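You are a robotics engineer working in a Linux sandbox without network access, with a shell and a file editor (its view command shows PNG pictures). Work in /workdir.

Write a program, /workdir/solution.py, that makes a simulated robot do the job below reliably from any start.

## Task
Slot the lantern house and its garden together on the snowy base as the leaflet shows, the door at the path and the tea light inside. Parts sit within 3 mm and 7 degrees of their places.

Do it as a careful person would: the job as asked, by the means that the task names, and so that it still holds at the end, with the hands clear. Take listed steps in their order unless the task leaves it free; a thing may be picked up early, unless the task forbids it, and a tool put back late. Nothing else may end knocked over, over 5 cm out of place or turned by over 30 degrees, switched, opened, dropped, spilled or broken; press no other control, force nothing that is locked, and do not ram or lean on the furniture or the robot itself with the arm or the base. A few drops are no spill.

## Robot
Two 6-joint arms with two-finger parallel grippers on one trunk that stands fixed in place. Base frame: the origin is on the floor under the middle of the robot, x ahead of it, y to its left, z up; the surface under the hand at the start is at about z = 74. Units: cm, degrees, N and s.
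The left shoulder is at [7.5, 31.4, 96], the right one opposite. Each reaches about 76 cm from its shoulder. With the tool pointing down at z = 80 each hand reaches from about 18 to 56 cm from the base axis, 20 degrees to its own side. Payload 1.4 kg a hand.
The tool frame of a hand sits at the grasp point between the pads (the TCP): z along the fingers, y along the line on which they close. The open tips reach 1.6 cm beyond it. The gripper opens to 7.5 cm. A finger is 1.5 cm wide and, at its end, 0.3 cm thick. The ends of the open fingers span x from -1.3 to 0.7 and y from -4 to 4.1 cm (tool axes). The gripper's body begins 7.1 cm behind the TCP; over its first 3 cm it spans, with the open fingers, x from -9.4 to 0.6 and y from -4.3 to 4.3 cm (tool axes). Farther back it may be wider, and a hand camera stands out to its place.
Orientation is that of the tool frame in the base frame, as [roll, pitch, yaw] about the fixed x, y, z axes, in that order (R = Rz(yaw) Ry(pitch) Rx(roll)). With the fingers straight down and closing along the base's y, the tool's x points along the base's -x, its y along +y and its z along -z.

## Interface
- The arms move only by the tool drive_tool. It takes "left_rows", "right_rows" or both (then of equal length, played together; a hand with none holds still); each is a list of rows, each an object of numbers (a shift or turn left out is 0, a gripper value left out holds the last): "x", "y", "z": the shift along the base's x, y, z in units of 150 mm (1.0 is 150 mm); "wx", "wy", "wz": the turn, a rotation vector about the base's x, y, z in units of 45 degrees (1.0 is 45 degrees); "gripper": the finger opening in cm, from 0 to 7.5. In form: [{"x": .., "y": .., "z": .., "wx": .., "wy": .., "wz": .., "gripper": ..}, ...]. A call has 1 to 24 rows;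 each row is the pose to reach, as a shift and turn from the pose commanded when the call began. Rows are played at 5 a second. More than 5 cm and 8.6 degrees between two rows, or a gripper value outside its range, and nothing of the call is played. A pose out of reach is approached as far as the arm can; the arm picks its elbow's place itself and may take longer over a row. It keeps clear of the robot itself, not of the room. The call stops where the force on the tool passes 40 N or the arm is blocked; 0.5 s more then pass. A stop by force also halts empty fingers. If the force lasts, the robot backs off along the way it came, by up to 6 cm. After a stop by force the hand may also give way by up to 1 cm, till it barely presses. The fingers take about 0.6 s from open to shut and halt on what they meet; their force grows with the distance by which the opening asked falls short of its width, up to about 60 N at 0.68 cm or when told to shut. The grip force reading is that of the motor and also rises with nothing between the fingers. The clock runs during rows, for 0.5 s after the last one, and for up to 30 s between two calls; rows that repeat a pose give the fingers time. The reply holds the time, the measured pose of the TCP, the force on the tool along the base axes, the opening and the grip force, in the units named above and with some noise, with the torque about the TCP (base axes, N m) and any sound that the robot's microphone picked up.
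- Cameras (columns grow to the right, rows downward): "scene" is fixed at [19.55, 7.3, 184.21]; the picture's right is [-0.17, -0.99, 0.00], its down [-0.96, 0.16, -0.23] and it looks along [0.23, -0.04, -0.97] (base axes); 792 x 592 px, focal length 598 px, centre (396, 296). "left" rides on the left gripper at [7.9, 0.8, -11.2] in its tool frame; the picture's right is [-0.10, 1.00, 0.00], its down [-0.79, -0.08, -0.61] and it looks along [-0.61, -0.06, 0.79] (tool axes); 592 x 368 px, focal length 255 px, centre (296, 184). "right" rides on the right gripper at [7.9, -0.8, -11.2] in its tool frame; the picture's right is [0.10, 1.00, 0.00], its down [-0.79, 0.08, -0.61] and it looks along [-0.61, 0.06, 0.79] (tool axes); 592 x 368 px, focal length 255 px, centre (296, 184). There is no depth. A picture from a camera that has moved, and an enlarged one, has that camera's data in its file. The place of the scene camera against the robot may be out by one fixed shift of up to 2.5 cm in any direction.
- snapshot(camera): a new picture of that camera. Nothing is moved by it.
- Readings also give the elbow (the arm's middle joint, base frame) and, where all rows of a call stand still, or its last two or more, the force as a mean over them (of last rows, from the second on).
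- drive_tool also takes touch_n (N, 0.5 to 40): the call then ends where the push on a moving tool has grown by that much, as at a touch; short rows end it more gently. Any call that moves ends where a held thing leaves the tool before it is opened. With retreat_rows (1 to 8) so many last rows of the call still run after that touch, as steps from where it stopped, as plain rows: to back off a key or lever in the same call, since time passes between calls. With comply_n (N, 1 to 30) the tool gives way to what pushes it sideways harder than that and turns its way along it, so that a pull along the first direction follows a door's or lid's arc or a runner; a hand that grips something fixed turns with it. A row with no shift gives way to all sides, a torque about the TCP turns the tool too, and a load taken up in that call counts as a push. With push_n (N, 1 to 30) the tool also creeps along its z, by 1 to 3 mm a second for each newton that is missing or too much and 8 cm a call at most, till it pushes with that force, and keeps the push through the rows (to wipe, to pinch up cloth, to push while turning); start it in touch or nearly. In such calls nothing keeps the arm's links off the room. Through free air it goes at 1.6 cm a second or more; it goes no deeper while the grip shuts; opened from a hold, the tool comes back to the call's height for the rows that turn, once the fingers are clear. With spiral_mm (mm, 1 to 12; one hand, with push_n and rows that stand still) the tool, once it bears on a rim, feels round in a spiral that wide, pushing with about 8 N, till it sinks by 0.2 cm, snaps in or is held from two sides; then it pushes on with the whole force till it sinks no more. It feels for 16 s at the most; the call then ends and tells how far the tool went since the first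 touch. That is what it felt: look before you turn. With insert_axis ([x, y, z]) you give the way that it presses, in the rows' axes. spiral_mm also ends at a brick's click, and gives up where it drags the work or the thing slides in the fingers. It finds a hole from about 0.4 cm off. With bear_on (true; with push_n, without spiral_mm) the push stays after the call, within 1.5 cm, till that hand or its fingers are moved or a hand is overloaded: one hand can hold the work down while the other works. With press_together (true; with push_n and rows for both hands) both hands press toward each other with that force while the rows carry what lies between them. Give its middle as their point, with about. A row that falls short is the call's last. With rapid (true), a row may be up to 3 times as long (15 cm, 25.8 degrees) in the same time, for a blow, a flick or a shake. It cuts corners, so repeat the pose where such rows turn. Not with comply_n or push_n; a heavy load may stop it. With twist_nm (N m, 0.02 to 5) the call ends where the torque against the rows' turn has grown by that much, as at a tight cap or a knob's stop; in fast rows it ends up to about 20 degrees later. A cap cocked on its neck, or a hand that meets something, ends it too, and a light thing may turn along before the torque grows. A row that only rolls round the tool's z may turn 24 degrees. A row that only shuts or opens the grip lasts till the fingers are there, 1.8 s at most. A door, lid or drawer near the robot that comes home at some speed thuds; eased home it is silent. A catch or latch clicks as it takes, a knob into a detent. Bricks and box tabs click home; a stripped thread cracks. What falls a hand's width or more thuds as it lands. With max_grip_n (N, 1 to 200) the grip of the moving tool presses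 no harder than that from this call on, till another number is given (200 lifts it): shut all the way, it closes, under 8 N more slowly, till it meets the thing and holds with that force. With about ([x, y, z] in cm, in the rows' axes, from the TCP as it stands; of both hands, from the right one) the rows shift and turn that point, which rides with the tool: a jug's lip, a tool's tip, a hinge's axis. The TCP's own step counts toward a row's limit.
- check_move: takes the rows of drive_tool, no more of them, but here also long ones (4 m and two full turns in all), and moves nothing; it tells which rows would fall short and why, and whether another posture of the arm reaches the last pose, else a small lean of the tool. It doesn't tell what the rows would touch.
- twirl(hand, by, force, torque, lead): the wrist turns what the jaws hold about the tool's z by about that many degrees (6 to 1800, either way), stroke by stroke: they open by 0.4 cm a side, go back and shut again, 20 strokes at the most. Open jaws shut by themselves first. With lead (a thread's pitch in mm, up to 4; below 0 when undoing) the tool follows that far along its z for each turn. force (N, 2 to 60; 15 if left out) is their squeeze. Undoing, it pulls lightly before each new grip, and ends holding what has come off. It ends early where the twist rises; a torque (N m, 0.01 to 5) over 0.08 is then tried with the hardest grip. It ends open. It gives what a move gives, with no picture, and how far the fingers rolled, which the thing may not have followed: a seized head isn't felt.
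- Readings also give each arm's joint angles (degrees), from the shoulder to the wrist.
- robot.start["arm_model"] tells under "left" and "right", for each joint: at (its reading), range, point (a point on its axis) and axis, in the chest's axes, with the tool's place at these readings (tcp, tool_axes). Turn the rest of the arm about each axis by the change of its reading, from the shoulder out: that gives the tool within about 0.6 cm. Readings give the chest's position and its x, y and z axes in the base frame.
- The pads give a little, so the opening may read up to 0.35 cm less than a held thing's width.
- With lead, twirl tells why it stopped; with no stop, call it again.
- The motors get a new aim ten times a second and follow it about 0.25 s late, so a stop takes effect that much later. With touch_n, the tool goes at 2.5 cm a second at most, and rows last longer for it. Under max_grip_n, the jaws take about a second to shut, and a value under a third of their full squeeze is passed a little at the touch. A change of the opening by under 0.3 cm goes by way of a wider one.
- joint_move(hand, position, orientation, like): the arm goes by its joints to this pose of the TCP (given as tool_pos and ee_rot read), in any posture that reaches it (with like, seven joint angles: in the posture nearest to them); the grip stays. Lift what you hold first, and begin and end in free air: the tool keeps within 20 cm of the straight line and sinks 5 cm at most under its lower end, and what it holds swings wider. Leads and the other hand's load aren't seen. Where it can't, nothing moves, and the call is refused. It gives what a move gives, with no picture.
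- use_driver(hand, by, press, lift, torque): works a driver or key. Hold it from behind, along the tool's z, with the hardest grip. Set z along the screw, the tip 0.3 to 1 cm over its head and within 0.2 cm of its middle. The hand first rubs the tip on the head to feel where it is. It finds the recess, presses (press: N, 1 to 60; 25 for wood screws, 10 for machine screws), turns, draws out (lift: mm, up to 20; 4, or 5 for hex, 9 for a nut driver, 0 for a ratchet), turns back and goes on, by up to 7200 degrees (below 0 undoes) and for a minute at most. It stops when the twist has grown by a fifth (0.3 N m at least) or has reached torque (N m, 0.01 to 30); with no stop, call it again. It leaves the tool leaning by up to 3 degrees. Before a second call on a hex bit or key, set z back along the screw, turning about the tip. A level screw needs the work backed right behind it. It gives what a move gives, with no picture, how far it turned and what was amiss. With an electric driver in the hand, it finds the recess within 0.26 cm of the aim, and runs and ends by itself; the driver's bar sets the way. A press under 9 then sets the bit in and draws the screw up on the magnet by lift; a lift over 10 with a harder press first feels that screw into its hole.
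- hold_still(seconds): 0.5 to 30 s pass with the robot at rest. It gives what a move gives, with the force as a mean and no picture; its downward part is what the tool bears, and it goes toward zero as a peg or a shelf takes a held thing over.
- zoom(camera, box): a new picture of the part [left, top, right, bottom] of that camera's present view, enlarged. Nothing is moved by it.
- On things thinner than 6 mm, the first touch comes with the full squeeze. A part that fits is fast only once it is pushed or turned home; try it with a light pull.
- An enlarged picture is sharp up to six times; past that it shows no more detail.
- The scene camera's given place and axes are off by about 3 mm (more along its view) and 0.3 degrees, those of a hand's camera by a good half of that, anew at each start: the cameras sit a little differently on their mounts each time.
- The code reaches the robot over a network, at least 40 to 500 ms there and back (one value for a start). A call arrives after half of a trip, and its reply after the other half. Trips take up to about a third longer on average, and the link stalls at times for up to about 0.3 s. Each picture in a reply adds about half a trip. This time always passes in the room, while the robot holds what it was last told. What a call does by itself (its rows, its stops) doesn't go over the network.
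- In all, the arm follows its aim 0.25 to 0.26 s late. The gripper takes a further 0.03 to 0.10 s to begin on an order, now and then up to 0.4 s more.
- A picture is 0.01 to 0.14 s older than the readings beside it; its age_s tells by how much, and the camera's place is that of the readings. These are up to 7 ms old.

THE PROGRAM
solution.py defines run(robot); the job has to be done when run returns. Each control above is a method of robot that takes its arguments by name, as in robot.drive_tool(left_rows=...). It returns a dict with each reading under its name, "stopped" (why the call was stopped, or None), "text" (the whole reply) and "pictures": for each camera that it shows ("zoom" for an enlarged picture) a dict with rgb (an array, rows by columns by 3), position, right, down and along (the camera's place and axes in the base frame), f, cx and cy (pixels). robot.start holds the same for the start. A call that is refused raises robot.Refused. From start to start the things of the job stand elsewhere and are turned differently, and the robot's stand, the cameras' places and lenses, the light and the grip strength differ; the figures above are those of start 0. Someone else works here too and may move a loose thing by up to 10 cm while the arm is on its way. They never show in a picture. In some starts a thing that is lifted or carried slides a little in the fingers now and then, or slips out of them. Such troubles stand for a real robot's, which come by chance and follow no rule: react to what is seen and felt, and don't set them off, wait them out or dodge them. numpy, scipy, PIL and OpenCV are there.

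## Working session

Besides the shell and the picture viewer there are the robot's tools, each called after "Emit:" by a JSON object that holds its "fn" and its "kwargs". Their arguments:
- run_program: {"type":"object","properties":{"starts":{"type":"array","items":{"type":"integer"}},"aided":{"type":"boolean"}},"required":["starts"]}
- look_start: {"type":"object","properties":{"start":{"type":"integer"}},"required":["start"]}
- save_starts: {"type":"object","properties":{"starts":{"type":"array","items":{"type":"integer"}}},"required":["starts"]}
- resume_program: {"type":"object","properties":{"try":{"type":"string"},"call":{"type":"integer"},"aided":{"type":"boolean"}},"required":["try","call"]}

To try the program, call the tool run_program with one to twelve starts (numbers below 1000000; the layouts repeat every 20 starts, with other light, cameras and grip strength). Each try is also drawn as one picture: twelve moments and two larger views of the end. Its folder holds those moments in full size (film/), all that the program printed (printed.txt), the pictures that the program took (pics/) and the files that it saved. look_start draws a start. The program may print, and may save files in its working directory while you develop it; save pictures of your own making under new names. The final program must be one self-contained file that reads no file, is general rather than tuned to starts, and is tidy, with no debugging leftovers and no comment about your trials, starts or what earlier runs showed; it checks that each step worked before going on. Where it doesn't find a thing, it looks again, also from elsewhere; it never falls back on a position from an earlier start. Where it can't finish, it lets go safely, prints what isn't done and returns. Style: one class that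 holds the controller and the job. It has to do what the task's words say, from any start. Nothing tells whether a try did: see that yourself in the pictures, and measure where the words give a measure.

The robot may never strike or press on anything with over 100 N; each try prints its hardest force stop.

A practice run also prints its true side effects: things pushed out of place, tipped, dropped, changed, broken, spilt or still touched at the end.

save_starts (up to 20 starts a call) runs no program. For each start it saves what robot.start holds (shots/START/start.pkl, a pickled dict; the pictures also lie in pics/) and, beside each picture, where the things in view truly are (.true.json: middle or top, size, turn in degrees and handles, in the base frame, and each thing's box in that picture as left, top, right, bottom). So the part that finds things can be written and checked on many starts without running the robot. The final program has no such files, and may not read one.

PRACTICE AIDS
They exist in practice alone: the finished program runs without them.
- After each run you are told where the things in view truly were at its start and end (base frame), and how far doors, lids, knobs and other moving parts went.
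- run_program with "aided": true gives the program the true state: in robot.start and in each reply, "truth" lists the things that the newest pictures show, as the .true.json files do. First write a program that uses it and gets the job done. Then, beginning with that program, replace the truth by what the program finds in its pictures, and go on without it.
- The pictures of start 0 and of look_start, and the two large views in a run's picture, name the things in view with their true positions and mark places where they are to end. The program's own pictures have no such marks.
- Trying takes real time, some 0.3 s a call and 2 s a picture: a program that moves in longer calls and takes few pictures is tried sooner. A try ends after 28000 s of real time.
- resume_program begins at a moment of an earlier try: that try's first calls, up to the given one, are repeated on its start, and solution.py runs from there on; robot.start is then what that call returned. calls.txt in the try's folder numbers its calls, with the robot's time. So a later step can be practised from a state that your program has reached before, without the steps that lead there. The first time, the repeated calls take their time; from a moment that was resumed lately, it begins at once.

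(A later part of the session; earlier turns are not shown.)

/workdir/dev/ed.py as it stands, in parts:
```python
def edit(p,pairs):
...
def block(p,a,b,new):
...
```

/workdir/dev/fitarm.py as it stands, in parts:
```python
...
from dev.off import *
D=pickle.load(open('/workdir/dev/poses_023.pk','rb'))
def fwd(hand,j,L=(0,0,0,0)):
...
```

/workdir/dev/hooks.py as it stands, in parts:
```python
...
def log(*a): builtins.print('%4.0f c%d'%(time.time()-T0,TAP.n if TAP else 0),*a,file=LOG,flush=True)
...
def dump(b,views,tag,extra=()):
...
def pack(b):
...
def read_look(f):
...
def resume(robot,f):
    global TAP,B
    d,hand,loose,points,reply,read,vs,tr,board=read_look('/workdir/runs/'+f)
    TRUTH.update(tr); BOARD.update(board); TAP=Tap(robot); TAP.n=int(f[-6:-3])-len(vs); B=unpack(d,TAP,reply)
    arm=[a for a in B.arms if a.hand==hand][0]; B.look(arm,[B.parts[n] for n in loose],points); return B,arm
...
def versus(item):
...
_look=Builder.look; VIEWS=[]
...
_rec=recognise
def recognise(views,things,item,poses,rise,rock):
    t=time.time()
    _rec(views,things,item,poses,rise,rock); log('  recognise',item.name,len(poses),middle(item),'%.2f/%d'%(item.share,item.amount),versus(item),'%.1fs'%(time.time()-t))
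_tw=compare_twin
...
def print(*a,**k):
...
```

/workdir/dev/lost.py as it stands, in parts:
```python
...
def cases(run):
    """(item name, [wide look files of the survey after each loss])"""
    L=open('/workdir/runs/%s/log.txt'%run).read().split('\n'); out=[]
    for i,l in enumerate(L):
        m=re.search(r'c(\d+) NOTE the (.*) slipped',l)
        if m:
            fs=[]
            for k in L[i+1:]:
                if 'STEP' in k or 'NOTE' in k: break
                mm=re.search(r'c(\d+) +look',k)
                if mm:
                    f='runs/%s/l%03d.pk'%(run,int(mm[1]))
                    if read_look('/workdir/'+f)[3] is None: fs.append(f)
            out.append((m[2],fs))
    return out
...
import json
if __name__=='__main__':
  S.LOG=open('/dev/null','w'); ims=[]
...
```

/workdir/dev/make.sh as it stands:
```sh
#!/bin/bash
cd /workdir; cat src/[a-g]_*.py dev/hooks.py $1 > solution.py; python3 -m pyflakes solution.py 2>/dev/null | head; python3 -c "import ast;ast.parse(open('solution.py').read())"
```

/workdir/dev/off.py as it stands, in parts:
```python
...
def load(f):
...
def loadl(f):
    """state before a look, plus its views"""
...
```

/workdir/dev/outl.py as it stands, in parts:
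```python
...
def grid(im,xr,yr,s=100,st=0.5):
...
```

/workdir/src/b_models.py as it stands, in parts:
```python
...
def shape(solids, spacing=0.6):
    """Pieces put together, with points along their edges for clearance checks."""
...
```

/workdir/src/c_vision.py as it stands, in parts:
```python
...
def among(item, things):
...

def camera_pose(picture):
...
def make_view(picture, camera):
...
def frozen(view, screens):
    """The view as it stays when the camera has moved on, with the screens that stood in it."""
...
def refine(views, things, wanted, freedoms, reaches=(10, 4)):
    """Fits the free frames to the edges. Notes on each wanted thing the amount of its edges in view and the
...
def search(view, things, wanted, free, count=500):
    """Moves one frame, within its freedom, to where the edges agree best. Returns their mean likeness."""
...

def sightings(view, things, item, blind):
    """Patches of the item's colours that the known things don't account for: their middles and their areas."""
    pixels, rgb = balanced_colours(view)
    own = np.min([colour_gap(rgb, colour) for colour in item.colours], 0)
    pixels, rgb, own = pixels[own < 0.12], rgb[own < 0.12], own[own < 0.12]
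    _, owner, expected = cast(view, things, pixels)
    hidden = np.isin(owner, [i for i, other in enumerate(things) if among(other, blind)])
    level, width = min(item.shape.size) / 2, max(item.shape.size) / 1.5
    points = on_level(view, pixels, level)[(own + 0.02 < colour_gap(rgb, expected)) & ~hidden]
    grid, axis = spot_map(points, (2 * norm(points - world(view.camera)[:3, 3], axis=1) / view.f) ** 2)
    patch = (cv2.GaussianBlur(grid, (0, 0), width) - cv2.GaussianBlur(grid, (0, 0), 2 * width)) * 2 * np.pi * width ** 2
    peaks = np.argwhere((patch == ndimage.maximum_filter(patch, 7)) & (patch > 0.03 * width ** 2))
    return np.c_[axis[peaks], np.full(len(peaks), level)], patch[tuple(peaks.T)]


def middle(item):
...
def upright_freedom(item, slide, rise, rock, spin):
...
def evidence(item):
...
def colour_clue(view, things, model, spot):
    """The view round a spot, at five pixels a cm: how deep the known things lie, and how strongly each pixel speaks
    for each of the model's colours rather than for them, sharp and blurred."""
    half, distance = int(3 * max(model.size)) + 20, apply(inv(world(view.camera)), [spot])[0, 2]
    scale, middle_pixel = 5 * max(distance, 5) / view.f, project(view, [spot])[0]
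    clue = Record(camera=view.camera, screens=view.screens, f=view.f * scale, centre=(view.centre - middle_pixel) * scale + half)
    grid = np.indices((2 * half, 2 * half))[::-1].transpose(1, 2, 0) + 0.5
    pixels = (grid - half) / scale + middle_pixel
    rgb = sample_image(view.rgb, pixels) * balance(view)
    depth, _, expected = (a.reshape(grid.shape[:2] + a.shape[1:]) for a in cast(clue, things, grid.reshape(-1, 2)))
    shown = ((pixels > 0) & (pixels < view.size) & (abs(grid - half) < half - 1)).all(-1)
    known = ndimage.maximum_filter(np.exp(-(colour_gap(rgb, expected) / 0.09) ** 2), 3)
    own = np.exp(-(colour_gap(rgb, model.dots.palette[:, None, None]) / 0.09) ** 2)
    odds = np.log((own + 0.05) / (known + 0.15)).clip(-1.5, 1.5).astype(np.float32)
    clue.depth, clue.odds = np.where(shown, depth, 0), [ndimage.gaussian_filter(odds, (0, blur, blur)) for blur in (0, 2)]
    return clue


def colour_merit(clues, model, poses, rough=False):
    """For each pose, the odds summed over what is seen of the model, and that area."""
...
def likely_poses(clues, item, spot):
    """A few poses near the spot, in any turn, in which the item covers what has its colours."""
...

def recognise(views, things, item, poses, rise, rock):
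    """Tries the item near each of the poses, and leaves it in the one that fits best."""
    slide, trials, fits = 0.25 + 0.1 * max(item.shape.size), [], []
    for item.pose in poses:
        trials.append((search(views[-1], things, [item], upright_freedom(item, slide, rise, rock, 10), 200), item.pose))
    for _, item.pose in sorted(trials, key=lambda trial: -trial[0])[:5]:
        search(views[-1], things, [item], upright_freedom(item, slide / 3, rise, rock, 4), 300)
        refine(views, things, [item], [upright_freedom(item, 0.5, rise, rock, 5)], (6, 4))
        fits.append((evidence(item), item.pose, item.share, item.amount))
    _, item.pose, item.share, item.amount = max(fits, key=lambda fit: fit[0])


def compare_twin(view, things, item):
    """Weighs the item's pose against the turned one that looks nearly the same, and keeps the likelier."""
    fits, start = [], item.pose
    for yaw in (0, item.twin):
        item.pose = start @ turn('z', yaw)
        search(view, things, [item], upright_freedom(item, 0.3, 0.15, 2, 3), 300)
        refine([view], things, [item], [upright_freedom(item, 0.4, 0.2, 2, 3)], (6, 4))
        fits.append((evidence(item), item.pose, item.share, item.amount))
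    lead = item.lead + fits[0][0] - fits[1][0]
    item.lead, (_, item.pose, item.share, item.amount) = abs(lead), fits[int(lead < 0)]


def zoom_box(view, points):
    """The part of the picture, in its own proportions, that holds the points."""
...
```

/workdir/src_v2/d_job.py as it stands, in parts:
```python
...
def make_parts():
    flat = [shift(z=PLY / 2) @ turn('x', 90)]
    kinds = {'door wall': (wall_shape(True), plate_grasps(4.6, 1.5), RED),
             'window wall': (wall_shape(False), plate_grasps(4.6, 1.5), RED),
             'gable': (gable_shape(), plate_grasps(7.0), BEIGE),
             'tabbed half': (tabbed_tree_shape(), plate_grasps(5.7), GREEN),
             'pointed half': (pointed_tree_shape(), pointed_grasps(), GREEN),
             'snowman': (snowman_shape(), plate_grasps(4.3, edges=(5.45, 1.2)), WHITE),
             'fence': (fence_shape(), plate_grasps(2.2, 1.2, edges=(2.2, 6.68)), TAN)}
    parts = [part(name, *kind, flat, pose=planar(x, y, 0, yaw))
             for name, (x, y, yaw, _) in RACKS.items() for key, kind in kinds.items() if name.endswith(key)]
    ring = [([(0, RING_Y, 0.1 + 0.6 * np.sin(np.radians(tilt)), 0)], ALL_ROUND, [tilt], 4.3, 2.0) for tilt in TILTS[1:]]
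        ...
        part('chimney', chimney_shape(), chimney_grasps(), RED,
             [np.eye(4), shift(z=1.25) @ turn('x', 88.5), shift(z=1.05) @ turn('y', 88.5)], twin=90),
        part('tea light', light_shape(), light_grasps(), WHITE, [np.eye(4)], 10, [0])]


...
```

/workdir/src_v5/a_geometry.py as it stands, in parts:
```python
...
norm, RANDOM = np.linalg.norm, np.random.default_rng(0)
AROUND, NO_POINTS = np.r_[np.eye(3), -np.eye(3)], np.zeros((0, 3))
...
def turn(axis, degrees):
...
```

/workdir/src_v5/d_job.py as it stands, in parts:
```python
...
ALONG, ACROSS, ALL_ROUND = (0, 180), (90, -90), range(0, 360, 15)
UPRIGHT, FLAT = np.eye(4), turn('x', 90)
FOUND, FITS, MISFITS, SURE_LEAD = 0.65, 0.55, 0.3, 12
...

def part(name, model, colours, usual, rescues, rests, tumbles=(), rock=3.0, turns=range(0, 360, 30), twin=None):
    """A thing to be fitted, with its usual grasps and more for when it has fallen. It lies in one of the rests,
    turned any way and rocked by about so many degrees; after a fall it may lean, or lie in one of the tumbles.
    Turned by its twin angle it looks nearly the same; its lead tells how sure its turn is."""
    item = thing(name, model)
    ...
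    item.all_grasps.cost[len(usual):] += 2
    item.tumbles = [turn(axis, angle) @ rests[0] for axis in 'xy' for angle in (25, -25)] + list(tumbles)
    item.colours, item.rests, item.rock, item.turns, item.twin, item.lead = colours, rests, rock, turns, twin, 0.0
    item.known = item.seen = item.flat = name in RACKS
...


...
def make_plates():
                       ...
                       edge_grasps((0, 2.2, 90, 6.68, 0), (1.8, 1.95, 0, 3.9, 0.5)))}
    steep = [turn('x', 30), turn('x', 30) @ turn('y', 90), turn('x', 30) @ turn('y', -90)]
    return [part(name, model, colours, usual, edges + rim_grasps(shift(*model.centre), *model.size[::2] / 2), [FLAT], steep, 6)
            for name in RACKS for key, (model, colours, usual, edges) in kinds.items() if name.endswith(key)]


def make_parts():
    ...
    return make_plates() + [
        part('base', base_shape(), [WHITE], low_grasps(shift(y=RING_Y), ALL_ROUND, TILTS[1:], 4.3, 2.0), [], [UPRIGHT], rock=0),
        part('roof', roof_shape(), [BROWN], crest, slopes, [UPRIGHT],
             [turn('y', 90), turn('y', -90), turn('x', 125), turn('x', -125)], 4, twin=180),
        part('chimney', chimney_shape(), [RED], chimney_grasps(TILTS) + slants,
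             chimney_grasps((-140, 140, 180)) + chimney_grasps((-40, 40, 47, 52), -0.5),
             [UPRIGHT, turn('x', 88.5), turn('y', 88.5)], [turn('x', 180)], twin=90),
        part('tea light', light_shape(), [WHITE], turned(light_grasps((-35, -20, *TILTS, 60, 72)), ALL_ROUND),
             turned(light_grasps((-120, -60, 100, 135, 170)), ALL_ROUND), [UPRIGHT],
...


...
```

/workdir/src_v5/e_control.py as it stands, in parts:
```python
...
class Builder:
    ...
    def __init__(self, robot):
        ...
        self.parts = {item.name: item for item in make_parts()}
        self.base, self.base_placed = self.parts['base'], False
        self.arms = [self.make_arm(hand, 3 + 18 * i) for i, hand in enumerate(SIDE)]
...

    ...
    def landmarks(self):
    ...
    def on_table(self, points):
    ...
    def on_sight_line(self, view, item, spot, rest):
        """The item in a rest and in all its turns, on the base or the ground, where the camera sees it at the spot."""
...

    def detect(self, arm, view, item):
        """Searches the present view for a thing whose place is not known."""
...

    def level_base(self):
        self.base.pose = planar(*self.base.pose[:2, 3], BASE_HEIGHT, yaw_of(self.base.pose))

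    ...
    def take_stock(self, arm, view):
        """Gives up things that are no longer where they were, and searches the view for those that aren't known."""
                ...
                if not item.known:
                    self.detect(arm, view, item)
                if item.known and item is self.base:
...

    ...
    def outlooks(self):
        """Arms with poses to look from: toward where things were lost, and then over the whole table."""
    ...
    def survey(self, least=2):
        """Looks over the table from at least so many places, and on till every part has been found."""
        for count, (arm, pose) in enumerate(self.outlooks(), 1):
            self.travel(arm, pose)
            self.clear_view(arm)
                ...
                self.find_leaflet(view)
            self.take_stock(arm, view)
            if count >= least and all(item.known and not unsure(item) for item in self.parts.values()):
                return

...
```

View /tmp/m.png

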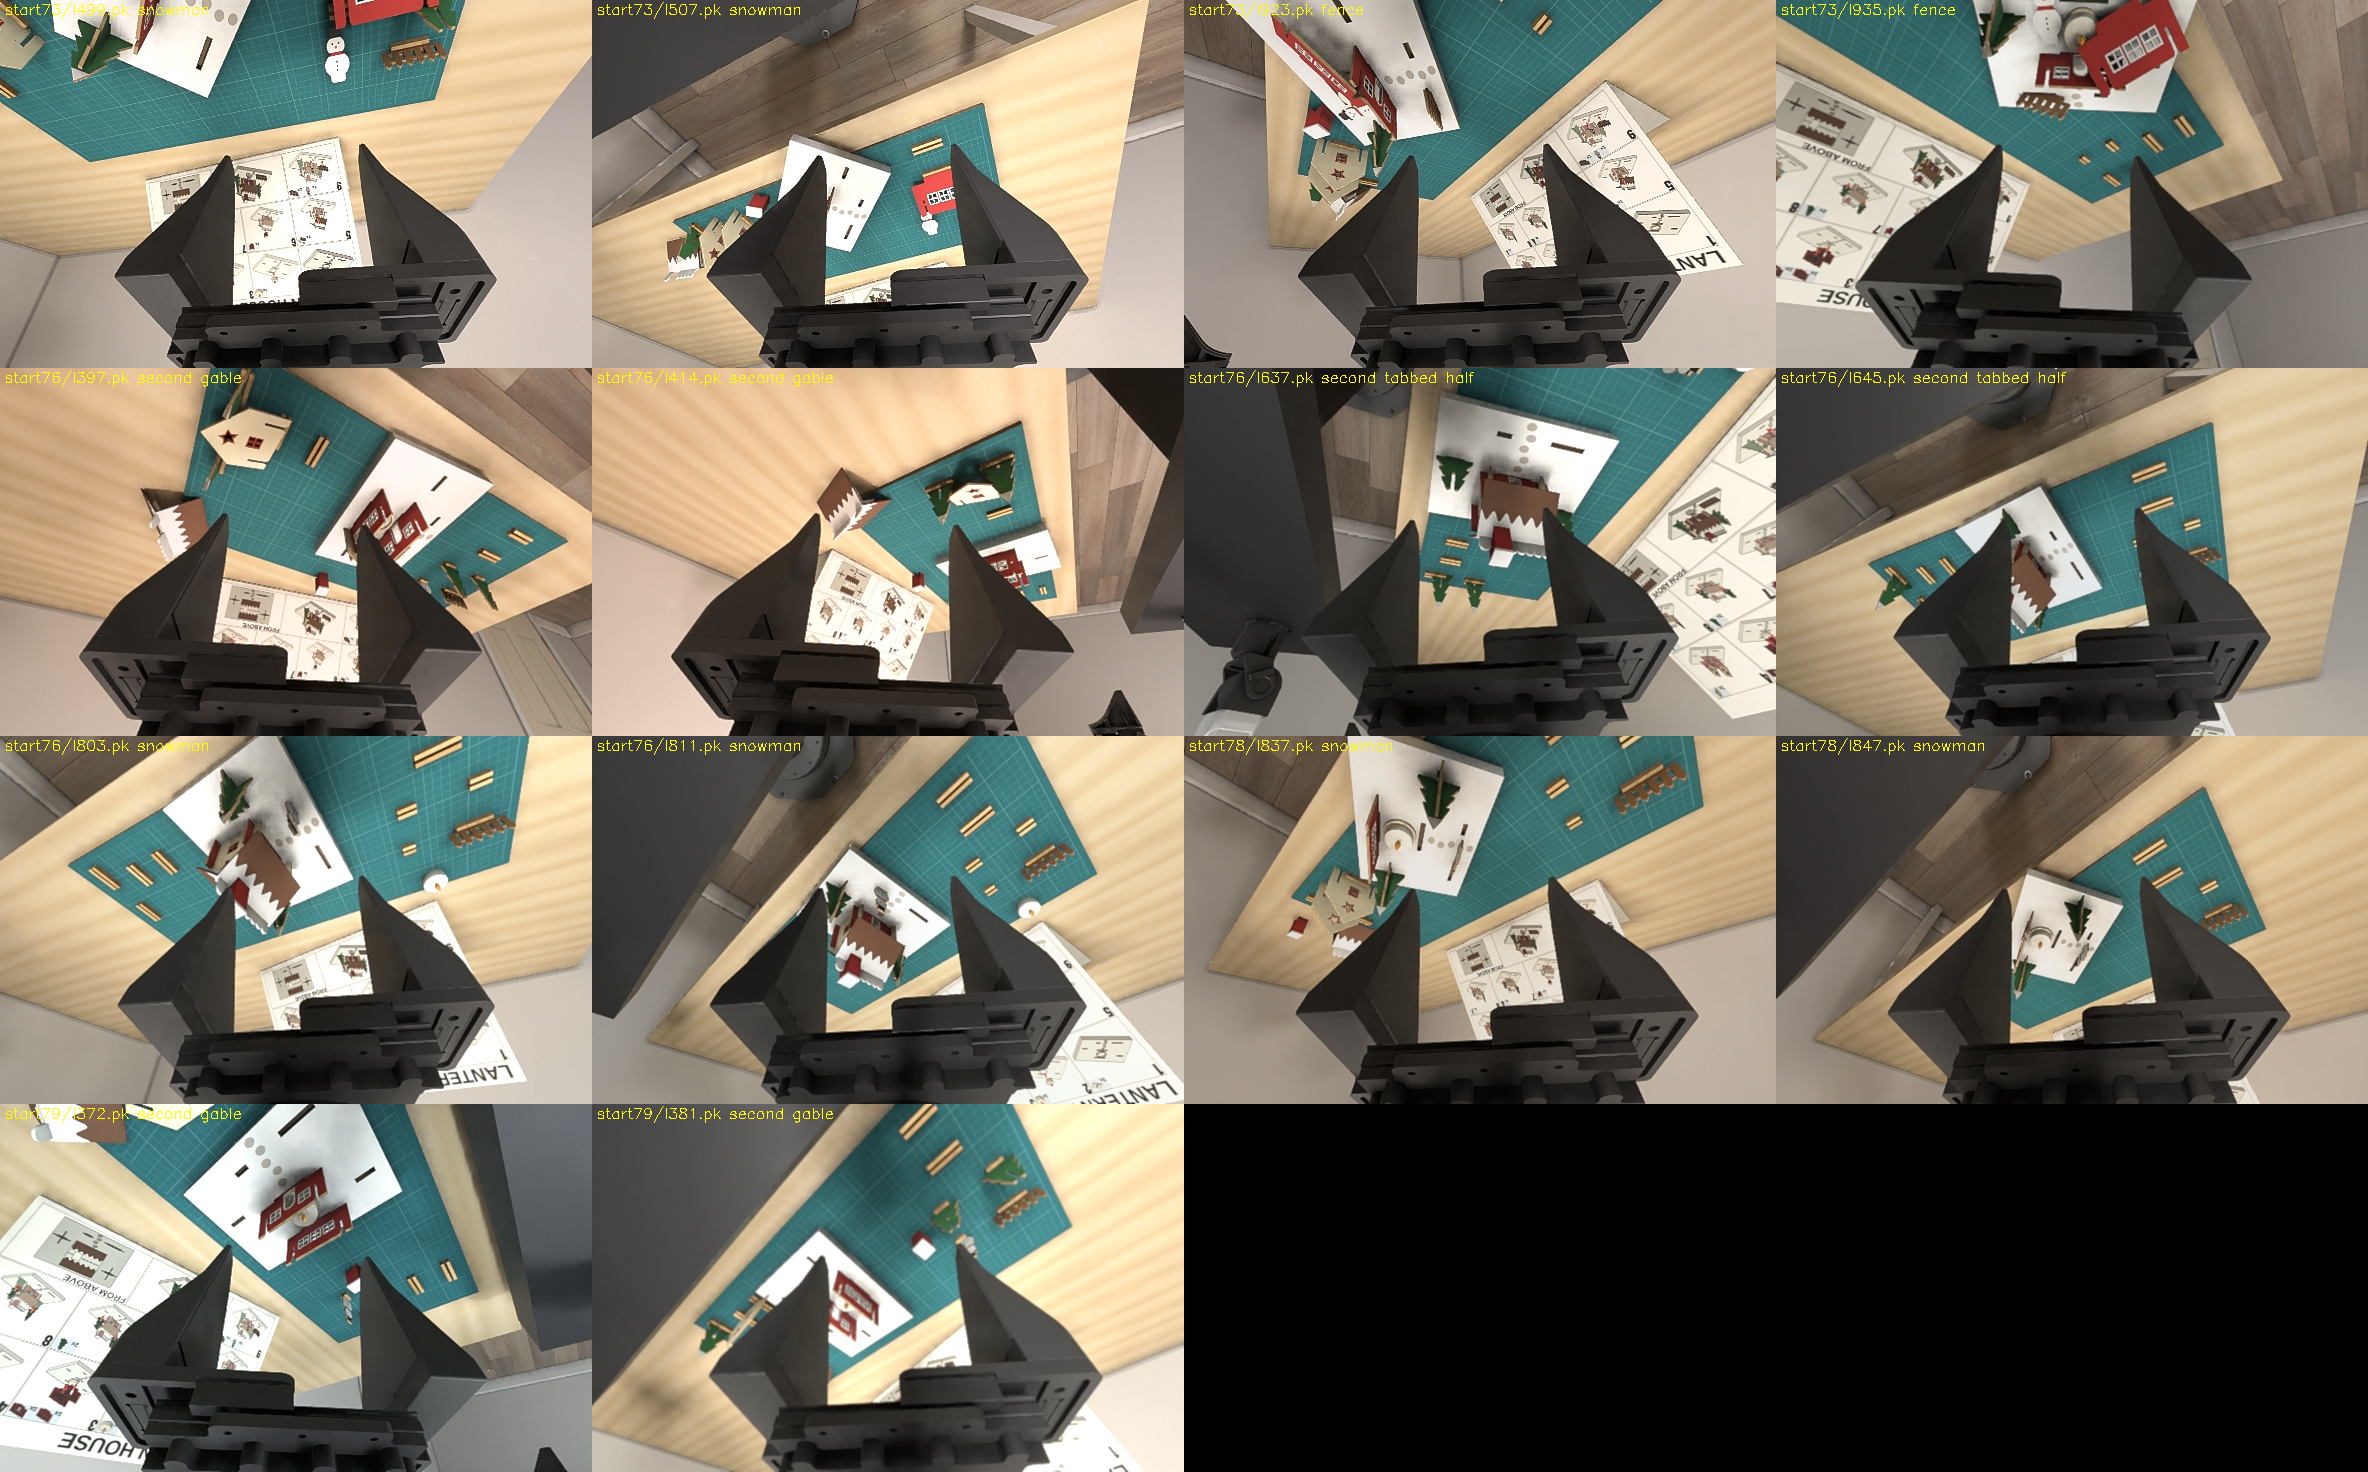

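```bash
cd /workdir && python3 - <<'E'
import sys; sys.path.insert(0,'dev')
from ed import *
edit('c_vision.py',[
('def sightings(view, things, item, blind):','def sightings(view, things, item):'),
("""    hidden = np.isin(owner, [i for i, other in enumerate(things) if among(other, blind)])
""",""),
("& ~hidden]\n    grid","& (owner < len(things))]\n    grid"),
("""    depth, _, expected = (a.reshape(grid.shape[:2]""","""    depth, owner, expected = (a.reshape(grid.shape[:2]"""),
("""    odds = np.log((own + 0.05) / (known + 0.15)).clip(-1.5, 1.5).astype(np.float32)
""","""    odds = np.log((own + 0.05) / (known + 0.15)).clip(-1.5, 1.5).astype(np.float32) * (owner < len(things))
"""),
])
block('c_vision.py','def recognise(','def compare_twin','''def recognise(views, clues, things, item, poses, rise, rock):
    """Tries the item near each of the poses and leaves it in the one that fits best, by edges and by colours.
    Returns how sure that is; at about 1 there is no doubt."""
    slide, things, trials, fits = 0.25 + 0.1 * max(item.shape.size), things + [item], [], []
    for item.pose in poses:
        trials.append((search(views[-1], things, [item], upright_freedom(item, slide, rise, rock, 10), 200), item.pose))
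    for _, item.pose in sorted(trials, key=lambda trial: -trial[0])[:5]:
        search(views[-1], things, [item], upright_freedom(item, slide / 3, rise, rock, 4), 300)
        refine(views, things, [item], [upright_freedom(item, 0.5, rise, rock, 5)], (6, 4))
        (merit,), (area,) = colour_merit(clues, item.shape, item.pose[None])
        fits.append((evidence(item) + 2 * merit, item.pose, item.share, item.amount, merit / (area + 1)))
    _, item.pose, item.share, item.amount, tint = max(fits, key=lambda fit: fit[0])
    return (item.share + 0.2 * min(tint, 1)) * (item.amount > 45)


''')
block('e_control.py','    def detect(self','    def level_base','''    def detect(self, arm, item):
        """Searches the newest glance for a thing whose place is not known: first as it would rest on level ground,
        and then, with the help of the glances before, as it may lean anywhere."""
        view, others, last = self.glances[-1], self.landmarks(), item.pose
        spots, areas = sightings(view, others, item)
        nearness = 1 / (1 + item.seen * (norm(spots - middle(item), axis=1) / 12) ** 2)
        spots = spots[np.argsort(-areas * nearness)]
        for spot in spots[self.on_table(spots)][:3]:
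            views = [view]
            if item is not self.base:
                views.append(frozen(self.close_up(arm, view, spot + 0.8 * max(item.shape.size) * AROUND), view.screens))
            clues = [colour_clue(each, others, item.shape, spot) for each in self.glances[-3:-1] + views[-1:]]
            poses = [pose for rest in item.rests for pose in self.on_sight_line(view, item, spot, rest)]
            sureness = recognise(views, clues[-1:], others, item, poses, 0.2, item.rock)
            if sureness < 0.9 and item is not self.base and (item.seen or len(self.glances) > 4):
                poses = likely_poses(clues, item, spot) + [item.pose]
                sureness = recognise(self.glances[-3:-1] + views, clues, others, item, poses, 0.3, 5)
            if sureness > 0.76:
                item.known = item.seen = True
                return
        item.pose = last

''')
edit('e_control.py',[
("self.detect(arm, view, item)","self.detect(arm, item)"),
("""        for count, (arm, pose) in enumerate(self.outlooks(), 1):
""","""        self.glances = []
        for count, (arm, pose) in enumerate(self.outlooks(), 1):
"""),
("""            self.take_stock(arm, view)
            if count""","""            self.glances.append(frozen(view, [each for each in self.things() if not among(each, self.landmarks())]))
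            self.take_stock(arm, view)
            if count"""),
("self.base, self.base_placed = self.parts['base'], False","self.base, self.base_placed, self.glances = self.parts['base'], False, []"),
])
edit('d_job.py',[
("def part(name, model, colours, usual, rescues, rests, tumbles=(), rock=3.0,","def part(name, model, colours, usual, rescues, rests, rock=3.0,"),
("""    turned any way and rocked by about so many degrees; after a fall it may lean, or lie in one of the tumbles.
    Turned by its twin angle it looks nearly the same; its lead tells how sure its turn is.""","""    turned any way and rocked by about so many degrees. Turned by its twin angle it looks nearly the same;
    its lead tells how sure its turn is."""),
("""    item.tumbles = [turn(axis, angle) @ rests[0] for axis in 'xy' for angle in (25, -25)] + list(tumbles)
""",""),
("""    steep = [turn('x', 30), turn('x', 30) @ turn('y', 90), turn('x', 30) @ turn('y', -90)]
""",""),
("[FLAT], steep, 6)","[FLAT], 6)"),
("""slopes, [UPRIGHT],
             [turn('y', 90), turn('y', -90), turn('x', 125), turn('x', -125)], 4, twin=180),""","""slopes, [UPRIGHT], 4, twin=180),"""),
("turn('y', 88.5)], [turn('x', 180)], twin=90)","turn('y', 88.5)], twin=90)"),
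("""[UPRIGHT],
             [turn('z', yaw) @ turn('x', angle) for yaw in ALL_ROUND[::2] for angle in (90, 133)], 10, [0])]""","""[UPRIGHT], 10, [0])]"""),
])
edit('dev/hooks.py'.replace('dev/','/workdir/dev/'),[("""def recognise(views,things,item,poses,rise,rock):
    t=time.time()
    _rec(views,things,item,poses,rise,rock); log('  recognise',item.name,len(poses),middle(item),'%.2f/%d'%(item.share,item.amount),versus(item),'%.1fs'%(time.time()-t))""",
"""def recognise(views,clues,things,item,poses,rise,rock):
    t=time.time()
    r=_rec(views,clues,things,item,poses,rise,rock); log('  recognise',item.name,len(views),middle(item),'%.2f/%d sure %.2f'%(item.share,item.amount,r),versus(item),'%.1fs'%(time.time()-t)); return r""")])
E
cat > dev/det.py <<'E'
"""offline detect over the surveys of saved runs: run[:call] ..."""
import sys,re,glob,time,json; sys.path.insert(0,'/workdir')
from dev.raw2 import *
def surveys(run):
    L=open('/workdir/runs/%s/log.txt'%run).read().split('\n'); out=[]
    for i,l in enumerate(L):
        if 'SURVEY' in l:
            fs=[]
            for k in L[i+1:]:
                if 'STEP' in k or 'NOTE' in k or 'SURVEY' in k: break
                mm=re.search(r'c(\d+) +look',k)
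                if mm:
                    f='runs/%s/l%03d.pk'%(run,int(mm[1]))
                    if read_look('/workdir/'+f)[3] is None: fs.append(f)
            out.append((L[i-1][10:70],fs))
    return out
def zoomer(f):
    """saved zooms taken from the same place, else an enlargement of the wide view"""
    run=f.split('/')[1]; Z=[]
    def close_up(arm,view,points):
        if not Z:
            wide=None
            for p in sorted(glob.glob('/workdir/runs/%s/pics/*_%s.json'%(run,arm.hand))+glob.glob('/workdir/runs/%s/pics/*_zoom.json'%run)):
                d=json.load(open(p))
                if 'zoom' in p and norm(camera_pose(d)[:3,3]-(arm.read@arm.mount)[:3,3])<0.1: Z.append((p,d))
            Z.append(None)
        box=zoom_box(view,points); c=(np.array(box[:2])+box[2:])/2; best=None
        for z in Z[:-1]:
            p,d=z; k=d['f']/view.f; lo=view.centre-np.array([d['cx'],d['cy']])/k; im=cv2.imread(p[:-4]+'png'); hi=lo+np.array(im.shape[1::-1])/k
            miss=norm((lo+hi)/2-c)/(box[3]-box[1])+abs(np.log((hi-lo)[0]/(box[2]-box[0])))*0.3
            if miss<0.3 and (best is None or miss<best[0]): best=(miss,dict(d,rgb=im[...,::-1]))
        if best: return make_view(best[1],arm.camera)
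        k=592/(box[2]-box[0]); im=cv2.resize(view.rgb[box[1]:box[3],box[0]:box[2]],None,fx=k,fy=k,interpolation=cv2.INTER_CUBIC); S.log('   (fake zoom)')
        return make_view(dict(rgb=im,f=view.f*k,cx=(view.centre[0]-box[0])*k,cy=(view.centre[1]-box[1])*k),arm.camera)
    return close_up
def replay(fs,names,most=4,then=None):
    G=[]; names=list(names)
    for f in fs[:most]:
        b,arm,loose,points,views=loadl(f)
        for n in names: b.parts[n].known=False; b.parts[n].parent=None
        keep=S.LOG; S.LOG=open('/dev/null','w'); b.picture=lambda a:views[0]; v=S._look(b,arm,[i for i in loose if i.name not in names],None); S.LOG=keep
        if v is None: continue
        G.append(frozen(v,[e for e in b.things() if not among(e,b.landmarks())])); b.glances=G; b.close_up=zoomer(f)
        for n in list(names):
            b.detect(arm,b.parts[n])
            if b.parts[n].known:
                print('   FOUND',f[9:],n,len(G),versus(b.parts[n]),flush=True); names.remove(n)
                if then: then(b,b.parts[n],f)
        if not names: return
    print('   NOT FOUND',names)
if __name__=='__main__':
  for run in sys.argv[1:]:
    for i,(why,fs) in enumerate(surveys(run)):
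        m=re.search(r'the (.*) slipped',why)
        if not fs or not(m or i==0 and os.environ.get('FIRST')): continue
        print(run,fs[0][-7:],why,flush=True)
        def then(b,it,f): pickle.dump((pack(b),b.reply,it.name,S.versus(it)),open('/workdir/dev/fallen/%s_%s.pk'%(run,fs[0][-6:-3]),'wb'))
        replay(fs,[m[1]] if m else ['base','roof','chimney','tea light'],4 if m else 6,then if m else None)
E
mkdir -p dev/fallen; bash dev/make.sh; export OMP_NUM_THREADS=1; (python3 dev/det.py 025_start72 025_start73 025_start75 > /tmp/a.txt 2>&1 & python3 dev/det.py 025_start76 025_start78 025_start79 > /tmp/b.txt 2>&1; wait); cat /tmp/a.txt /tmp/b.txt | sed 's/  */ /g' | grep -v "fake zoom" | cut -c1-150 | head -150
```

```text
025_start72 l279.pk NOTE the second gable slipped out of the fingers; looking ro
 3 c0 recognise second gable 2 [ -5.31 -19.07 -0.08] 0.04/74 sure -0.20 err [ 3.8 2.94 -5.58] yaw 89.7/-0.1 tilt 84.0/0 1.8s
 5 c0 recognise second gable 2 [ -8.42 -21.41 4.02] 0.19/243 sure 0.30 err [ 0.69 0.61 -1.48] yaw -170.7/-0.1 tilt 138.4/0 0.9s
 6 c0 recognise second gable 2 [ 5.17 -3.44 2.15] 0.88/4 sure 0.00 err [ 4.79 3.82 -4.65] yaw 132.4/85.9 tilt 91.9/0 1.2s
 8 c0 recognise second gable 2 [ 6.67 -0.83 0.93] 1.00/1 sure 0.00 err [ 6.29 6.43 -5.87] yaw 123.1/85.9 tilt 100.1/0 0.6s
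 9 c0 recognise second gable 2 [ 13.24 -10.68 -1.12] 0.23/31 sure -0.00 err [12.86 -3.42 -7.92] yaw 105.3/85.9 tilt 109.2/0 1.3s
 11 c0 recognise second gable 2 [13. -5.86 -1.76] 0.00/0 sure 0.00 err [12.62 1.39 -8.56] yaw 57.8/85.9 tilt 104.2/0 0.7s
 14 c0 recognise second gable 2 [ -7.85 -26.64 0.7 ] 0.39/234 sure 0.56 err [ 1.26 -4.62 -4.8 ] yaw 15.7/-0.1 tilt 95.8/0 2.3s
 18 c0 recognise second gable 3 [ -9.1 -21.94 5.51] 0.74/410 sure 0.84 err [0.01 0.08 0.01] yaw 0.1/-0.1 tilt 1.1/0 2.2s
 FOUND start72/l289.pk second gable 2 err [0.01 0.08 0.01] yaw 0.1/-0.1 tilt 1.1/0
025_start72 l548.pk NOTE the first tabbed half slipped out of the fingers; looki
 21 c0 recognise first tabbed half 2 [5.24 3.84 0.9 ] 0.67/90 sure 0.86 err [ 0.31 -0.33 -0.9 ] yaw -2.2/-2.1 tilt 66.7/65 1.7s
 23 c0 recognise first tabbed half 2 [4.84 4.21 1.75] 0.72/242 sure 0.90 err [-0.09 0.04 -0.05] yaw 176.8/-2.1 tilt 63.7/65 1.5s
 FOUND start72/l548.pk first tabbed half 1 err [-0.09 0.04 -0.05] yaw 176.8/-2.1 tilt 63.7/65
025_start72 l672.pk NOTE the second tabbed half slipped out of the fingers; look
 26 c0 recognise second tabbed half 2 [-5.1 26.01 0.61] 0.75/269 sure 0.93 err [-0.04 0.01 0.01] yaw -90.2/-90.1 tilt 97.2/97 2.5s
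 FOUND start72/l672.pk second tabbed half 1 err [-0.04 0.01 0.01] yaw -90.2/-90.1 tilt 97.2/97
025_start72 1004.pk NOTE the fence slipped out of the fingers; looking round
 30 c0 recognise fence 2 [ 6.2 8.68 -0.07] 0.09/206 sure -0.02 err [ 1.06 -0.12 -1.97] yaw 55.0/-153.1 tilt 86.0/0 2.4s
 32 c0 recognise fence 2 [3.72 9.23 5.28] 0.20/329 sure 0.34 err [-1.42 0.43 3.38] yaw 175.9/-153.1 tilt 57.2/0 1.2s
 35 c0 recognise fence 2 [ -1.37 -27.74 0.28] 0.25/177 sure 0.05 err [ -6.51 -36.54 -1.62] yaw 1.6/-153.1 tilt 114.1/0 2.8s
 37 c0 recognise fence 2 [ 4.88 -19.89 3.33] 0.05/29 sure 0.00 err [ -0.26 -28.69 1.43] yaw -79.4/-153.1 tilt 64.8/0 1.0s
 40 c0 recognise fence 2 [ -7.84 -21.77 0.27] 0.31/208 sure 0.11 err [-12.97 -30.57 -1.63] yaw 5.1/-153.1 tilt 117.3/0 2.9s
 42 c0 recognise fence 2 [ -4.92 -12.77 3.13] 0.00/0 sure 0.00 err [-10.06 -21.57 1.23] yaw 35.7/-153.1 tilt 121.4/0 0.9s
 45 c0 recognise fence 2 [ -8.58 -18.68 -0.36] 0.11/4 sure -0.00 err [-13.72 -27.48 -2.26] yaw 97.0/-153.1 tilt 87.3/0 2.2s
 48 c0 recognise fence 3 [ -5.57 -13.97 3.86] 0.27/57 sure 0.19 err [-10.7 -22.77 1.96] yaw 0.4/-153.1 tilt 139.1/0 0.8s
 50 c0 recognise fence 2 [ -2.57 -29. -0.12] 0.44/77 sure 0.22 err [ -7.71 -37.8 -2.02] yaw 86.9/-153.1 tilt 92.0/0 2.0s
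 52 c0 recognise fence 3 [ -3.01 -28.31 0.45] 0.53/191 sure 0.36 err [ -8.15 -37.11 -1.45] yaw 82.4/-153.1 tilt 93.6/0 0.9s
 54 c0 recognise fence 2 [ -7.67 -17.21 0.02] 0.22/127 sure -0.00 err [-12.81 -26.01 -1.88] yaw -177.2/-153.1 tilt 64.3/0 2.1s
 57 c0 recognise fence 3 [ -3.95 -10.52 3.37] 1.00/0 sure 0.00 err [ -9.09 -19.32 1.47] yaw -6.8/-153.1 tilt 119.0/0 0.8s
 NOT FOUND ['fence']
025_start73 l187.pk NOTE the window wall slipped out of the fingers; looking rou
 61 c0 recognise window wall 2 [-3.78 21.41 2.47] 0.99/248 sure 1.18 err [ 0.12 -0.09 -0.13] yaw 88.8/-90.0 tilt 58.6/59 2.4s
 FOUND start73/l187.pk window wall 1 err [ 0.12 -0.09 -0.13] yaw 88.8/-90.0 tilt 58.6/59
025_start73 l499.pk NOTE the snowman slipped out of the fingers; looking round
 64 c0 recognise snowman 2 [-0.81 20.06 0.13] 0.34/69 sure 0.15 err [-4.71 3.36 -0.77] yaw -92.1/-90.0 tilt 78.1/104 2.4s
 66 c0 recognise snowman 2 [ 3.61 16.67 0.98] 0.71/209 sure 0.87 err [-0.29 -0.03 0.08] yaw 88.3/-90.0 tilt 110.4/104 1.2s
 FOUND start73/l499.pk snowman 1 err [-0.29 -0.03 0.08] yaw 88.3/-90.0 tilt 110.4/104
025_start73 l923.pk NOTE the fence slipped out of the fingers; looking round
 70 c0 recognise fence 2 [0.41 1.47 2.42] 0.22/315 sure 0.04 err [ 1.41 -0.83 -1.28] yaw -42.8/-47.0 tilt 79.4/21 3.0s
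 73 c0 recognise fence 2 [-1.55 -1.85 1.11] 0.00/0 sure 0.00 err [-0.55 -4.15 -2.59] yaw -79.1/-47.0 tilt 94.2/21 1.1s
 75 c0 recognise fence 2 [-10.91 0.77 1.9 ] 0.00/0 sure -0.00 err [-9.91 -1.53 -1.8 ] yaw -128.7/-47.0 tilt 90.8/21 2.5s
 77 c0 recognise fence 2 [-11.4 -1.65 1.27] 0.00/0 sure 0.00 err [-10.4 -3.95 -2.43] yaw 13.3/-47.0 tilt 69.6/21 0.8s
 79 c0 recognise fence 2 [-14.67 0.77 2.39] 0.32/246 sure 0.13 err [-13.67 -1.53 -1.31] yaw -32.9/-47.0 tilt 115.3/21 2.3s
 81 c0 recognise fence 2 [-14.37 2.79 0.53] 0.00/0 sure 0.00 err [-13.37 0.49 -3.17] yaw 19.3/-47.0 tilt 93.0/21 0.6s
 85 c0 recognise fence 2 [-0.58 2.52 3.05] 0.35/400 sure 0.30 err [ 0.42 0.22 -0.65] yaw 106.9/-47.0 tilt 94.0/21 3.2s
 88 c0 recognise fence 3 [-1.23 1.48 1.14] 0.00/0 sure 0.00 err [-0.23 -0.82 -2.56] yaw -53.3/-47.0 tilt 112.2/21 1.3s
 90 c0 recognise fence 2 [-5.14 22.25 0.04] 0.25/63 sure 0.03 err [-4.14 19.95 -3.66] yaw -97.8/-47.0 tilt 81.7/21 1.4s
 92 c0 recognise fence 3 [-5.77 22. 2.26] 0.00/3 sure -0.00 err [-4.77 19.7 -1.44] yaw 79.5/-47.0 tilt 5.0/21 0.8s
 94 c0 recognise fence 2 [-9.52 22.28 -0.11] 0.23/119 sure -0.01 err [-8.52 19.98 -3.81] yaw -179.1/-47.0 tilt 88.0/21 2.1s
 96 c0 recognise fence 3 [-9.68 22.33 -0.76] 0.44/43 sure 0.00 err [-8.68 20.03 -4.46] yaw -177.0/-47.0 tilt 86.0/21 0.7s
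 NOT FOUND ['fence']
025_start75 l083.pk OTE the tea light slipped out of the fingers; looking round
 98 c0 recognise tea light 2 [ 1.85 -13.37 1.97] 0.57/42 sure 0.00 err [-0.35 0.63 0.27] yaw 4.8/176.0 tilt 15.0/0 0.2s
 100 c0 recognise tea light 2 [ 0.79 -11.88 3.31] 0.65/38 sure 0.00 err [-1.41 2.12 1.61] yaw -165.9/176.0 tilt 42.8/0 1.1s
 100 c0 recognise tea light 2 [-4.35 -1.06 3.81] 0.27/186 sure 0.21 err [-6.55 12.94 2.11] yaw 2.5/176.0 tilt 35.2/0 0.4s
 103 c0 recognise tea light 2 [-5.59 -3.26 1.73] 0.31/28 sure 0.00 err [-7.79 10.74 0.03] yaw -42.8/176.0 tilt 6.3/0 1.1s
 103 c0 recognise tea light 2 [-21.6 -20.45 0.62] 0.19/133 sure 0.11 err [-23.8 -6.45 -1.08] yaw -5.2/176.0 tilt 7.0/0 0.3s
 105 c0 recognise tea light 2 [-23.38 -22.68 0.83] 0.00/0 sure 0.00 err [-25.58 -8.68 -0.87] yaw 125.9/176.0 tilt 120.3/0 0.8s
 106 c0 recognise tea light 2 [ 2.16 -14.03 1.75] 0.57/147 sure 0.71 err [-0.04 -0.03 0.05] yaw 1.2/176.0 tilt 0.7/0 0.4s
 110 c0 recognise tea light 3 [ 2.26 -14.01 1.58] 0.69/119 sure 0.84 err [ 0.06 -0.01 -0.12] yaw 1.5/176.0 tilt 1.3/0 1.1s
 FOUND start75/l094.pk tea light 2 err [ 0.06 -0.01 -0.12] yaw 1.5/176.0 tilt 1.3/0
025_start75 l328.pk NOTE the second gable slipped out of the fingers; looking ro
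 114 c0 recognise second gable 2 [ -6.94 -22.93 -0. ] 0.17/64 sure 0.15 err [ 2.06 -1.23 -4.6 ] yaw 34.3/0.0 tilt 86.9/0 2.4s
 117 c0 recognise second gable 2 [ -9.16 -21.5 4.96] 0.47/208 sure 0.62 err [-0.16 0.2 0.36] yaw -0.4/0.0 tilt 0.2/0 2.3s
 119 c0 recognise second gable 2 [-0.39 0.72 2.14] 0.00/0 sure -0.00 err [ 3.91 -2.08 -4.66] yaw -110.8/15.0 tilt 83.3/0 1.4s
 120 c0 recognise second gable 2 [1.17 0.29 0.4 ] 0.00/0 sure 0.00 err [ 5.47 -2.51 -6.4 ] yaw 175.9/15.0 tilt 90.9/0 0.7s
 123 c0 recognise second gable 2 [-16.82 3.14 2.26] 0.23/58 sure 0.12 err [-12.52 0.34 -4.54] yaw 65.4/15.0 tilt 95.0/0 2.7s
 125 c0 recognise second gable 2 [-11.96 4.58 0.39] 0.00/0 sure 0.00 err [-7.66 1.78 -6.41] yaw -108.3/15.0 tilt 87.3/0 0.8s
 129 c0 recognise second gable 2 [ -7.68 -25.57 0.32] 0.52/185 sure 0.64 err [ 1.32 -3.87 -4.28] yaw 18.6/0.0 tilt 93.7/0 2.1s
 133 c0 recognise second gable 3 [ -8.97 -21.69 4.6 ] 0.74/355 sure 0.89 err [0.03 0.01 0. ] yaw 0.2/0.0 tilt 0.8/0 2.8s
 FOUND start75/l335.pk second gable 2 err [0.03 0.01 0. ] yaw 0.2/0.0 tilt 0.8/0
025_start75 l428.pk NOTE the roof slipped out of the fingers; looking round
 138 c0 recognise roof 2 [ 3.04 -17.73 3.45] 0.90/517 sure 1.10 err [-0.06 -0.03 0.05] yaw -93.5/-94.0 tilt 0.1/0 3.3s
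 FOUND start75/l428.pk roof 1 err [-0.06 -0.03 0.05] yaw -93.5/-94.0 tilt 0.1/0
025_start75 l642.pk NOTE the second tabbed half slipped out of the fingers; look
 141 c0 recognise second tabbed half 2 [ 6.89 -2.51 0.2 ] 0.83/131 sure 0.99 err [-0.11 -0.01 0.1 ] yaw -22.8/157.0 tilt 90.4/90 1.9s
 FOUND start75/l642.pk second tabbed half 1 err [-0.11 -0.01 0.1 ] yaw -22.8/157.0 tilt 90.4/90
025_start76 l165.pk NOTE the door wall slipped out of the fingers; looking round
 4 c0 recognise door wall 2 [-8.89 10.32 1.25] 0.90/319 sure 1.05 err [ 0.11 -0.08 -0.15] yaw 163.6/-16.0 tilt 104.1/104 3.1s
 FOUND start76/l165.pk door wall 1 err [ 0.11 -0.08 -0.15] yaw 163.6/-16.0 tilt 104.1/104
025_start76 l397.pk NOTE the second gable slipped out of the fingers; looking ro
 8 c0 recognise second gable 2 [ -6.93 -25.72 2.24] 0.80/233 sure 0.99 err [ 0.37 -0.12 -0.76] yaw -1.4/-3.0 tilt 65.5/64 2.4s
 FOUND start76/l397.pk second gable 1 err [ 0.37 -0.12 -0.76] yaw -1.4/-3.0 tilt 65.5/64
025_start76 l637.pk NOTE the second tabbed half slipped out of the fingers; look
 12 c0 recognise second tabbed half 2 [-13.12 -1.84 2.47] 0.25/165 sure 0.32 err [ 0.28 -1.64 -2.63] yaw 7.5/-175.0 tilt 113.2/0 2.8s
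 14 c0 recognise second tabbed half 2 [-12.83 -0.57 1.65] 0.29/36 sure 0.00 err [ 0.57 -0.37 -3.45] yaw -179.4/-175.0 tilt 97.0/0 1.3s
 15 c0 recognise second tabbed half 2 [ -5.87 -30.95 -1.2 ] 0.00/0 sure -0.00 err [ -9.47 -27.45 -6.3 ] yaw -65.2/5.0 tilt 99.2/0 1.0s
 17 c0 recognise second tabbed half 2 [ -8.87 -31.85 0.81] 0.31/32 sure 0.00 err [-12.47 -28.35 -4.29] yaw -178.6/5.0 tilt 97.6/0 0.9s
 20 c0 recognise second tabbed half 2 [-12.1 -1.98 2. ] 0.18/32 sure 0.00 err [ 1.3 -1.78 -3.1 ] yaw 25.0/-175.0 tilt 91.1/0 2.0s
 23 c0 recognise second tabbed half 3 [-9.72 -0.53 1.14] 0.00/0 sure 0.00 err [ 3.68 -0.33 -3.96] yaw 127.8/-175.0 tilt 101.5/0 0.9s
 NOT FOUND ['second tabbed half']
025_start76 l803.pk NOTE the snowman slipped out of the fingers; looking round
 25 c0 recognise snowman 2 [-8.43 5.25 2.06] 0.28/52 sure 0.20 err [-0.03 0.65 -2.34] yaw 61.7/-176.0 tilt 93.1/0 1.9s
 27 c0 recognise snowman 2 [-8.3 2.21 0.65] 0.00/0 sure 0.00 err [ 0.1 -2.39 -3.75] yaw 60.0/-176.0 tilt 97.8/0 0.6s
 29 c0 recognise snowman 2 [-10.98 -1.92 2.11] 0.07/24 sure -0.00 err [-2.58 -6.52 -2.29] yaw -151.0/-176.0 tilt 95.1/0 1.7s
 31 c0 recognise snowman 2 [-9.24 -3.62 0.77] 0.00/0 sure 0.00 err [-0.84 -8.22 -3.63] yaw 68.3/-176.0 tilt 96.3/0 0.8s
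 32 c0 recognise snowman 2 [13.43 20.5 0.06] 0.17/102 sure 0.27 err [21.83 15.9 -4.34] yaw 152.0/-176.0 tilt 107.9/0 1.8s
 35 c0 recognise snowman 2 [ 9.22 18.83 3.59] 0.19/155 sure 0.29 err [17.62 14.23 -0.81] yaw -33.5/-176.0 tilt 144.9/0 1.6s
 37 c0 recognise snowman 2 [-7.24 0.08 2.2 ] 0.05/39 sure -0.00 err [ 1.16 -4.52 -2.2 ] yaw 149.0/-176.0 tilt 98.0/0 1.6s
 40 c0 recognise snowman 3 [-3.91 1.66 0.71] 0.00/0 sure 0.00 err [ 4.49 -2.94 -3.69] yaw -4.1/-176.0 tilt 90.2/0 1.0s
 42 c0 recognise snowman 2 [13.68 18.8 0.07] 0.17/112 sure 0.29 err [22.08 14.2 -4.33] yaw 37.3/-176.0 tilt 107.8/0 1.5s
 45 c0 recognise snowman 3 [13.65 18.82 0.09] 0.19/118 sure 0.31 err [22.05 14.22 -4.31] yaw 38.1/-176.0 tilt 108.1/0 1.7s
 46 c0 recognise snowman 2 [ 12.46 -10.99 -0.13] 0.19/12 sure 0.00 err [ 20.86 -15.59 -4.53] yaw 44.0/-176.0 tilt 89.0/0 1.2s
 48 c0 recognise snowman 3 [ 6.91 -8.37 0.3 ] 0.50/1 sure 0.00 err [ 15.31 -12.97 -4.1 ] yaw 67.8/-176.0 tilt 88.8/0 0.7s
 NOT FOUND ['snowman']
025_start78 l069.pk OTE the chimney slipped out of the fingers; looking round
 53 c0 recognise chimney 2 [-10.58 -39.33 0.89] 0.79/134 sure 0.96 err [ 0.02 -0.03 -0.21] yaw -4.7/175.0 tilt 1.6/0 3.6s
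 FOUND start78/l069.pk chimney 1 err [ 0.02 -0.03 -0.21] yaw -4.7/175.0 tilt 1.6/0
025_start78 l194.pk NOTE the door wall slipped out of the fingers; looking round
 NOT FOUND ['door wall']
025_start78 l837.pk NOTE the snowman slipped out of the fingers; looking round
 60 c0 recognise snowman 2 [-12.94 9.33 2.31] 0.12/143 sure -0.05 err [-9.94 6.93 -1.19] yaw -113.0/-58.0 tilt 95.1/99 1.8s
 61 c0 recognise snowman 2 [-12.85 8.56 0.59] 0.46/10 sure 0.00 err [-9.85 6.16 -2.91] yaw 111.0/-58.0 tilt 74.5/99 0.9s
 63 c0 recognise snowman 2 [ 7.38 26.02 -0.09] 0.09/22 sure -0.00 err [10.38 23.62 -3.59] yaw -167.2/-58.0 tilt 94.6/99 1.3s
 64 c0 recognise snowman 2 [-1.44 28.03 1.74] 0.00/2 sure 0.00 err [ 1.56 25.63 -1.76] yaw -36.1/-58.0 tilt 77.3/99 0.5s
 66 c0 recognise snowman 2 [-11.84 -6.28 1.99] 0.69/7 sure 0.00 err [-8.84 -8.68 -1.51] yaw -162.1/-58.0 tilt 93.2/99 1.8s
 68 c0 recognise snowman 2 [-11.28 -5.92 0.65] 1.00/0 sure 0.00 err [-8.28 -8.32 -2.85] yaw 72.3/-58.0 tilt 96.1/99 0.7s
 70 c0 recognise snowman 2 [ 8.82 26.19 -0.17] 0.23/11 sure 0.00 err [11.82 23.79 -3.67] yaw 13.6/-58.0 tilt 102.3/99 0.9s
 72 c0 recognise snowman 3 [ 6.49 25.5 1.48] 0.00/0 sure -0.00 err [ 9.49 23.1 -2.02] yaw 21.4/-58.0 tilt 78.8/99 0.6s
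 73 c0 recognise snowman 2 [-11.2 21.86 -0.01] 0.00/2 sure -0.00 err [-8.2 19.46 -3.51] yaw -13.2/-58.0 tilt 95.2/99 1.0s
 75 c0 recognise snowman 3 [-9.82 19.98 1.1 ] 0.33/10 sure 0.00 err [-6.82 17.58 -2.4 ] yaw 31.9/-58.0 tilt 101.6/99 0.8s
 76 c0 recognise snowman 2 [-13.59 27.8 -0.96] 0.67/9 sure 0.00 err [-10.59 25.4 -4.46] yaw -176.3/-58.0 tilt 95.0/99 1.1s
 78 c0 recognise snowman 3 [-13.48 28.07 -1.21] 1.00/2 sure 0.00 err [-10.48 25.67 -4.71] yaw -173.3/-58.0 tilt 98.7/99 0.5s
 NOT FOUND ['snowman']
025_start79 l238.pk NOTE the first gable slipped out of the fingers; looking rou
 82 c0 recognise first gable 2 [ -6.77 -17.75 -0.11] 0.19/57 sure 0.31 err [ 2.13 1.35 -4.71] yaw 11.2/0.0 tilt 75.1/36 2.2s
 85 c0 recognise first gable 2 [ -8.85 -19.14 4.57] 0.75/203 sure 0.91 err [ 0.05 -0.04 -0.03] yaw 180.0/0.0 tilt 35.9/36 1.9s
 FOUND start79/l238.pk first gable 1 err [ 0.05 -0.04 -0.03] yaw 180.0/0.0 tilt 35.9/36
025_start79 l372.pk NOTE the second gable slipped out of the fingers; looking ro
 87 c0 recognise second gable 2 [ 3. -21.24 0.12] 1.00/103 sure 1.20 err [-0. 0.06 0.02] yaw -146.4/-146.0 tilt 89.7/90 1.5s
 FOUND start79/l372.pk second gable 1 err [-0. 0.06 0.02] yaw -146.4/-146.0 tilt 89.7/90
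025_start79 l557.pk NOTE the second tabbed half slipped out of the fingers; look
 90 c0 recognise second tabbed half 2 [-4.92 26.15 0.34] 0.64/188 sure 0.83 err [ 0.08 0.15 -0.26] yaw -89.6/-90.0 tilt 97.8/97 2.0s
 93 c0 recognise second tabbed half 2 [-5.08 25.96 0.9 ] 0.67/237 sure 0.87 err [-0.08 -0.04 0.3 ] yaw 91.0/-90.0 tilt 94.6/97 1.6s
 FOUND start79/l557.pk second tabbed half 1 err [-0.08 -0.04 0.3 ] yaw 91.0/-90.0 tilt 94.6/97
```

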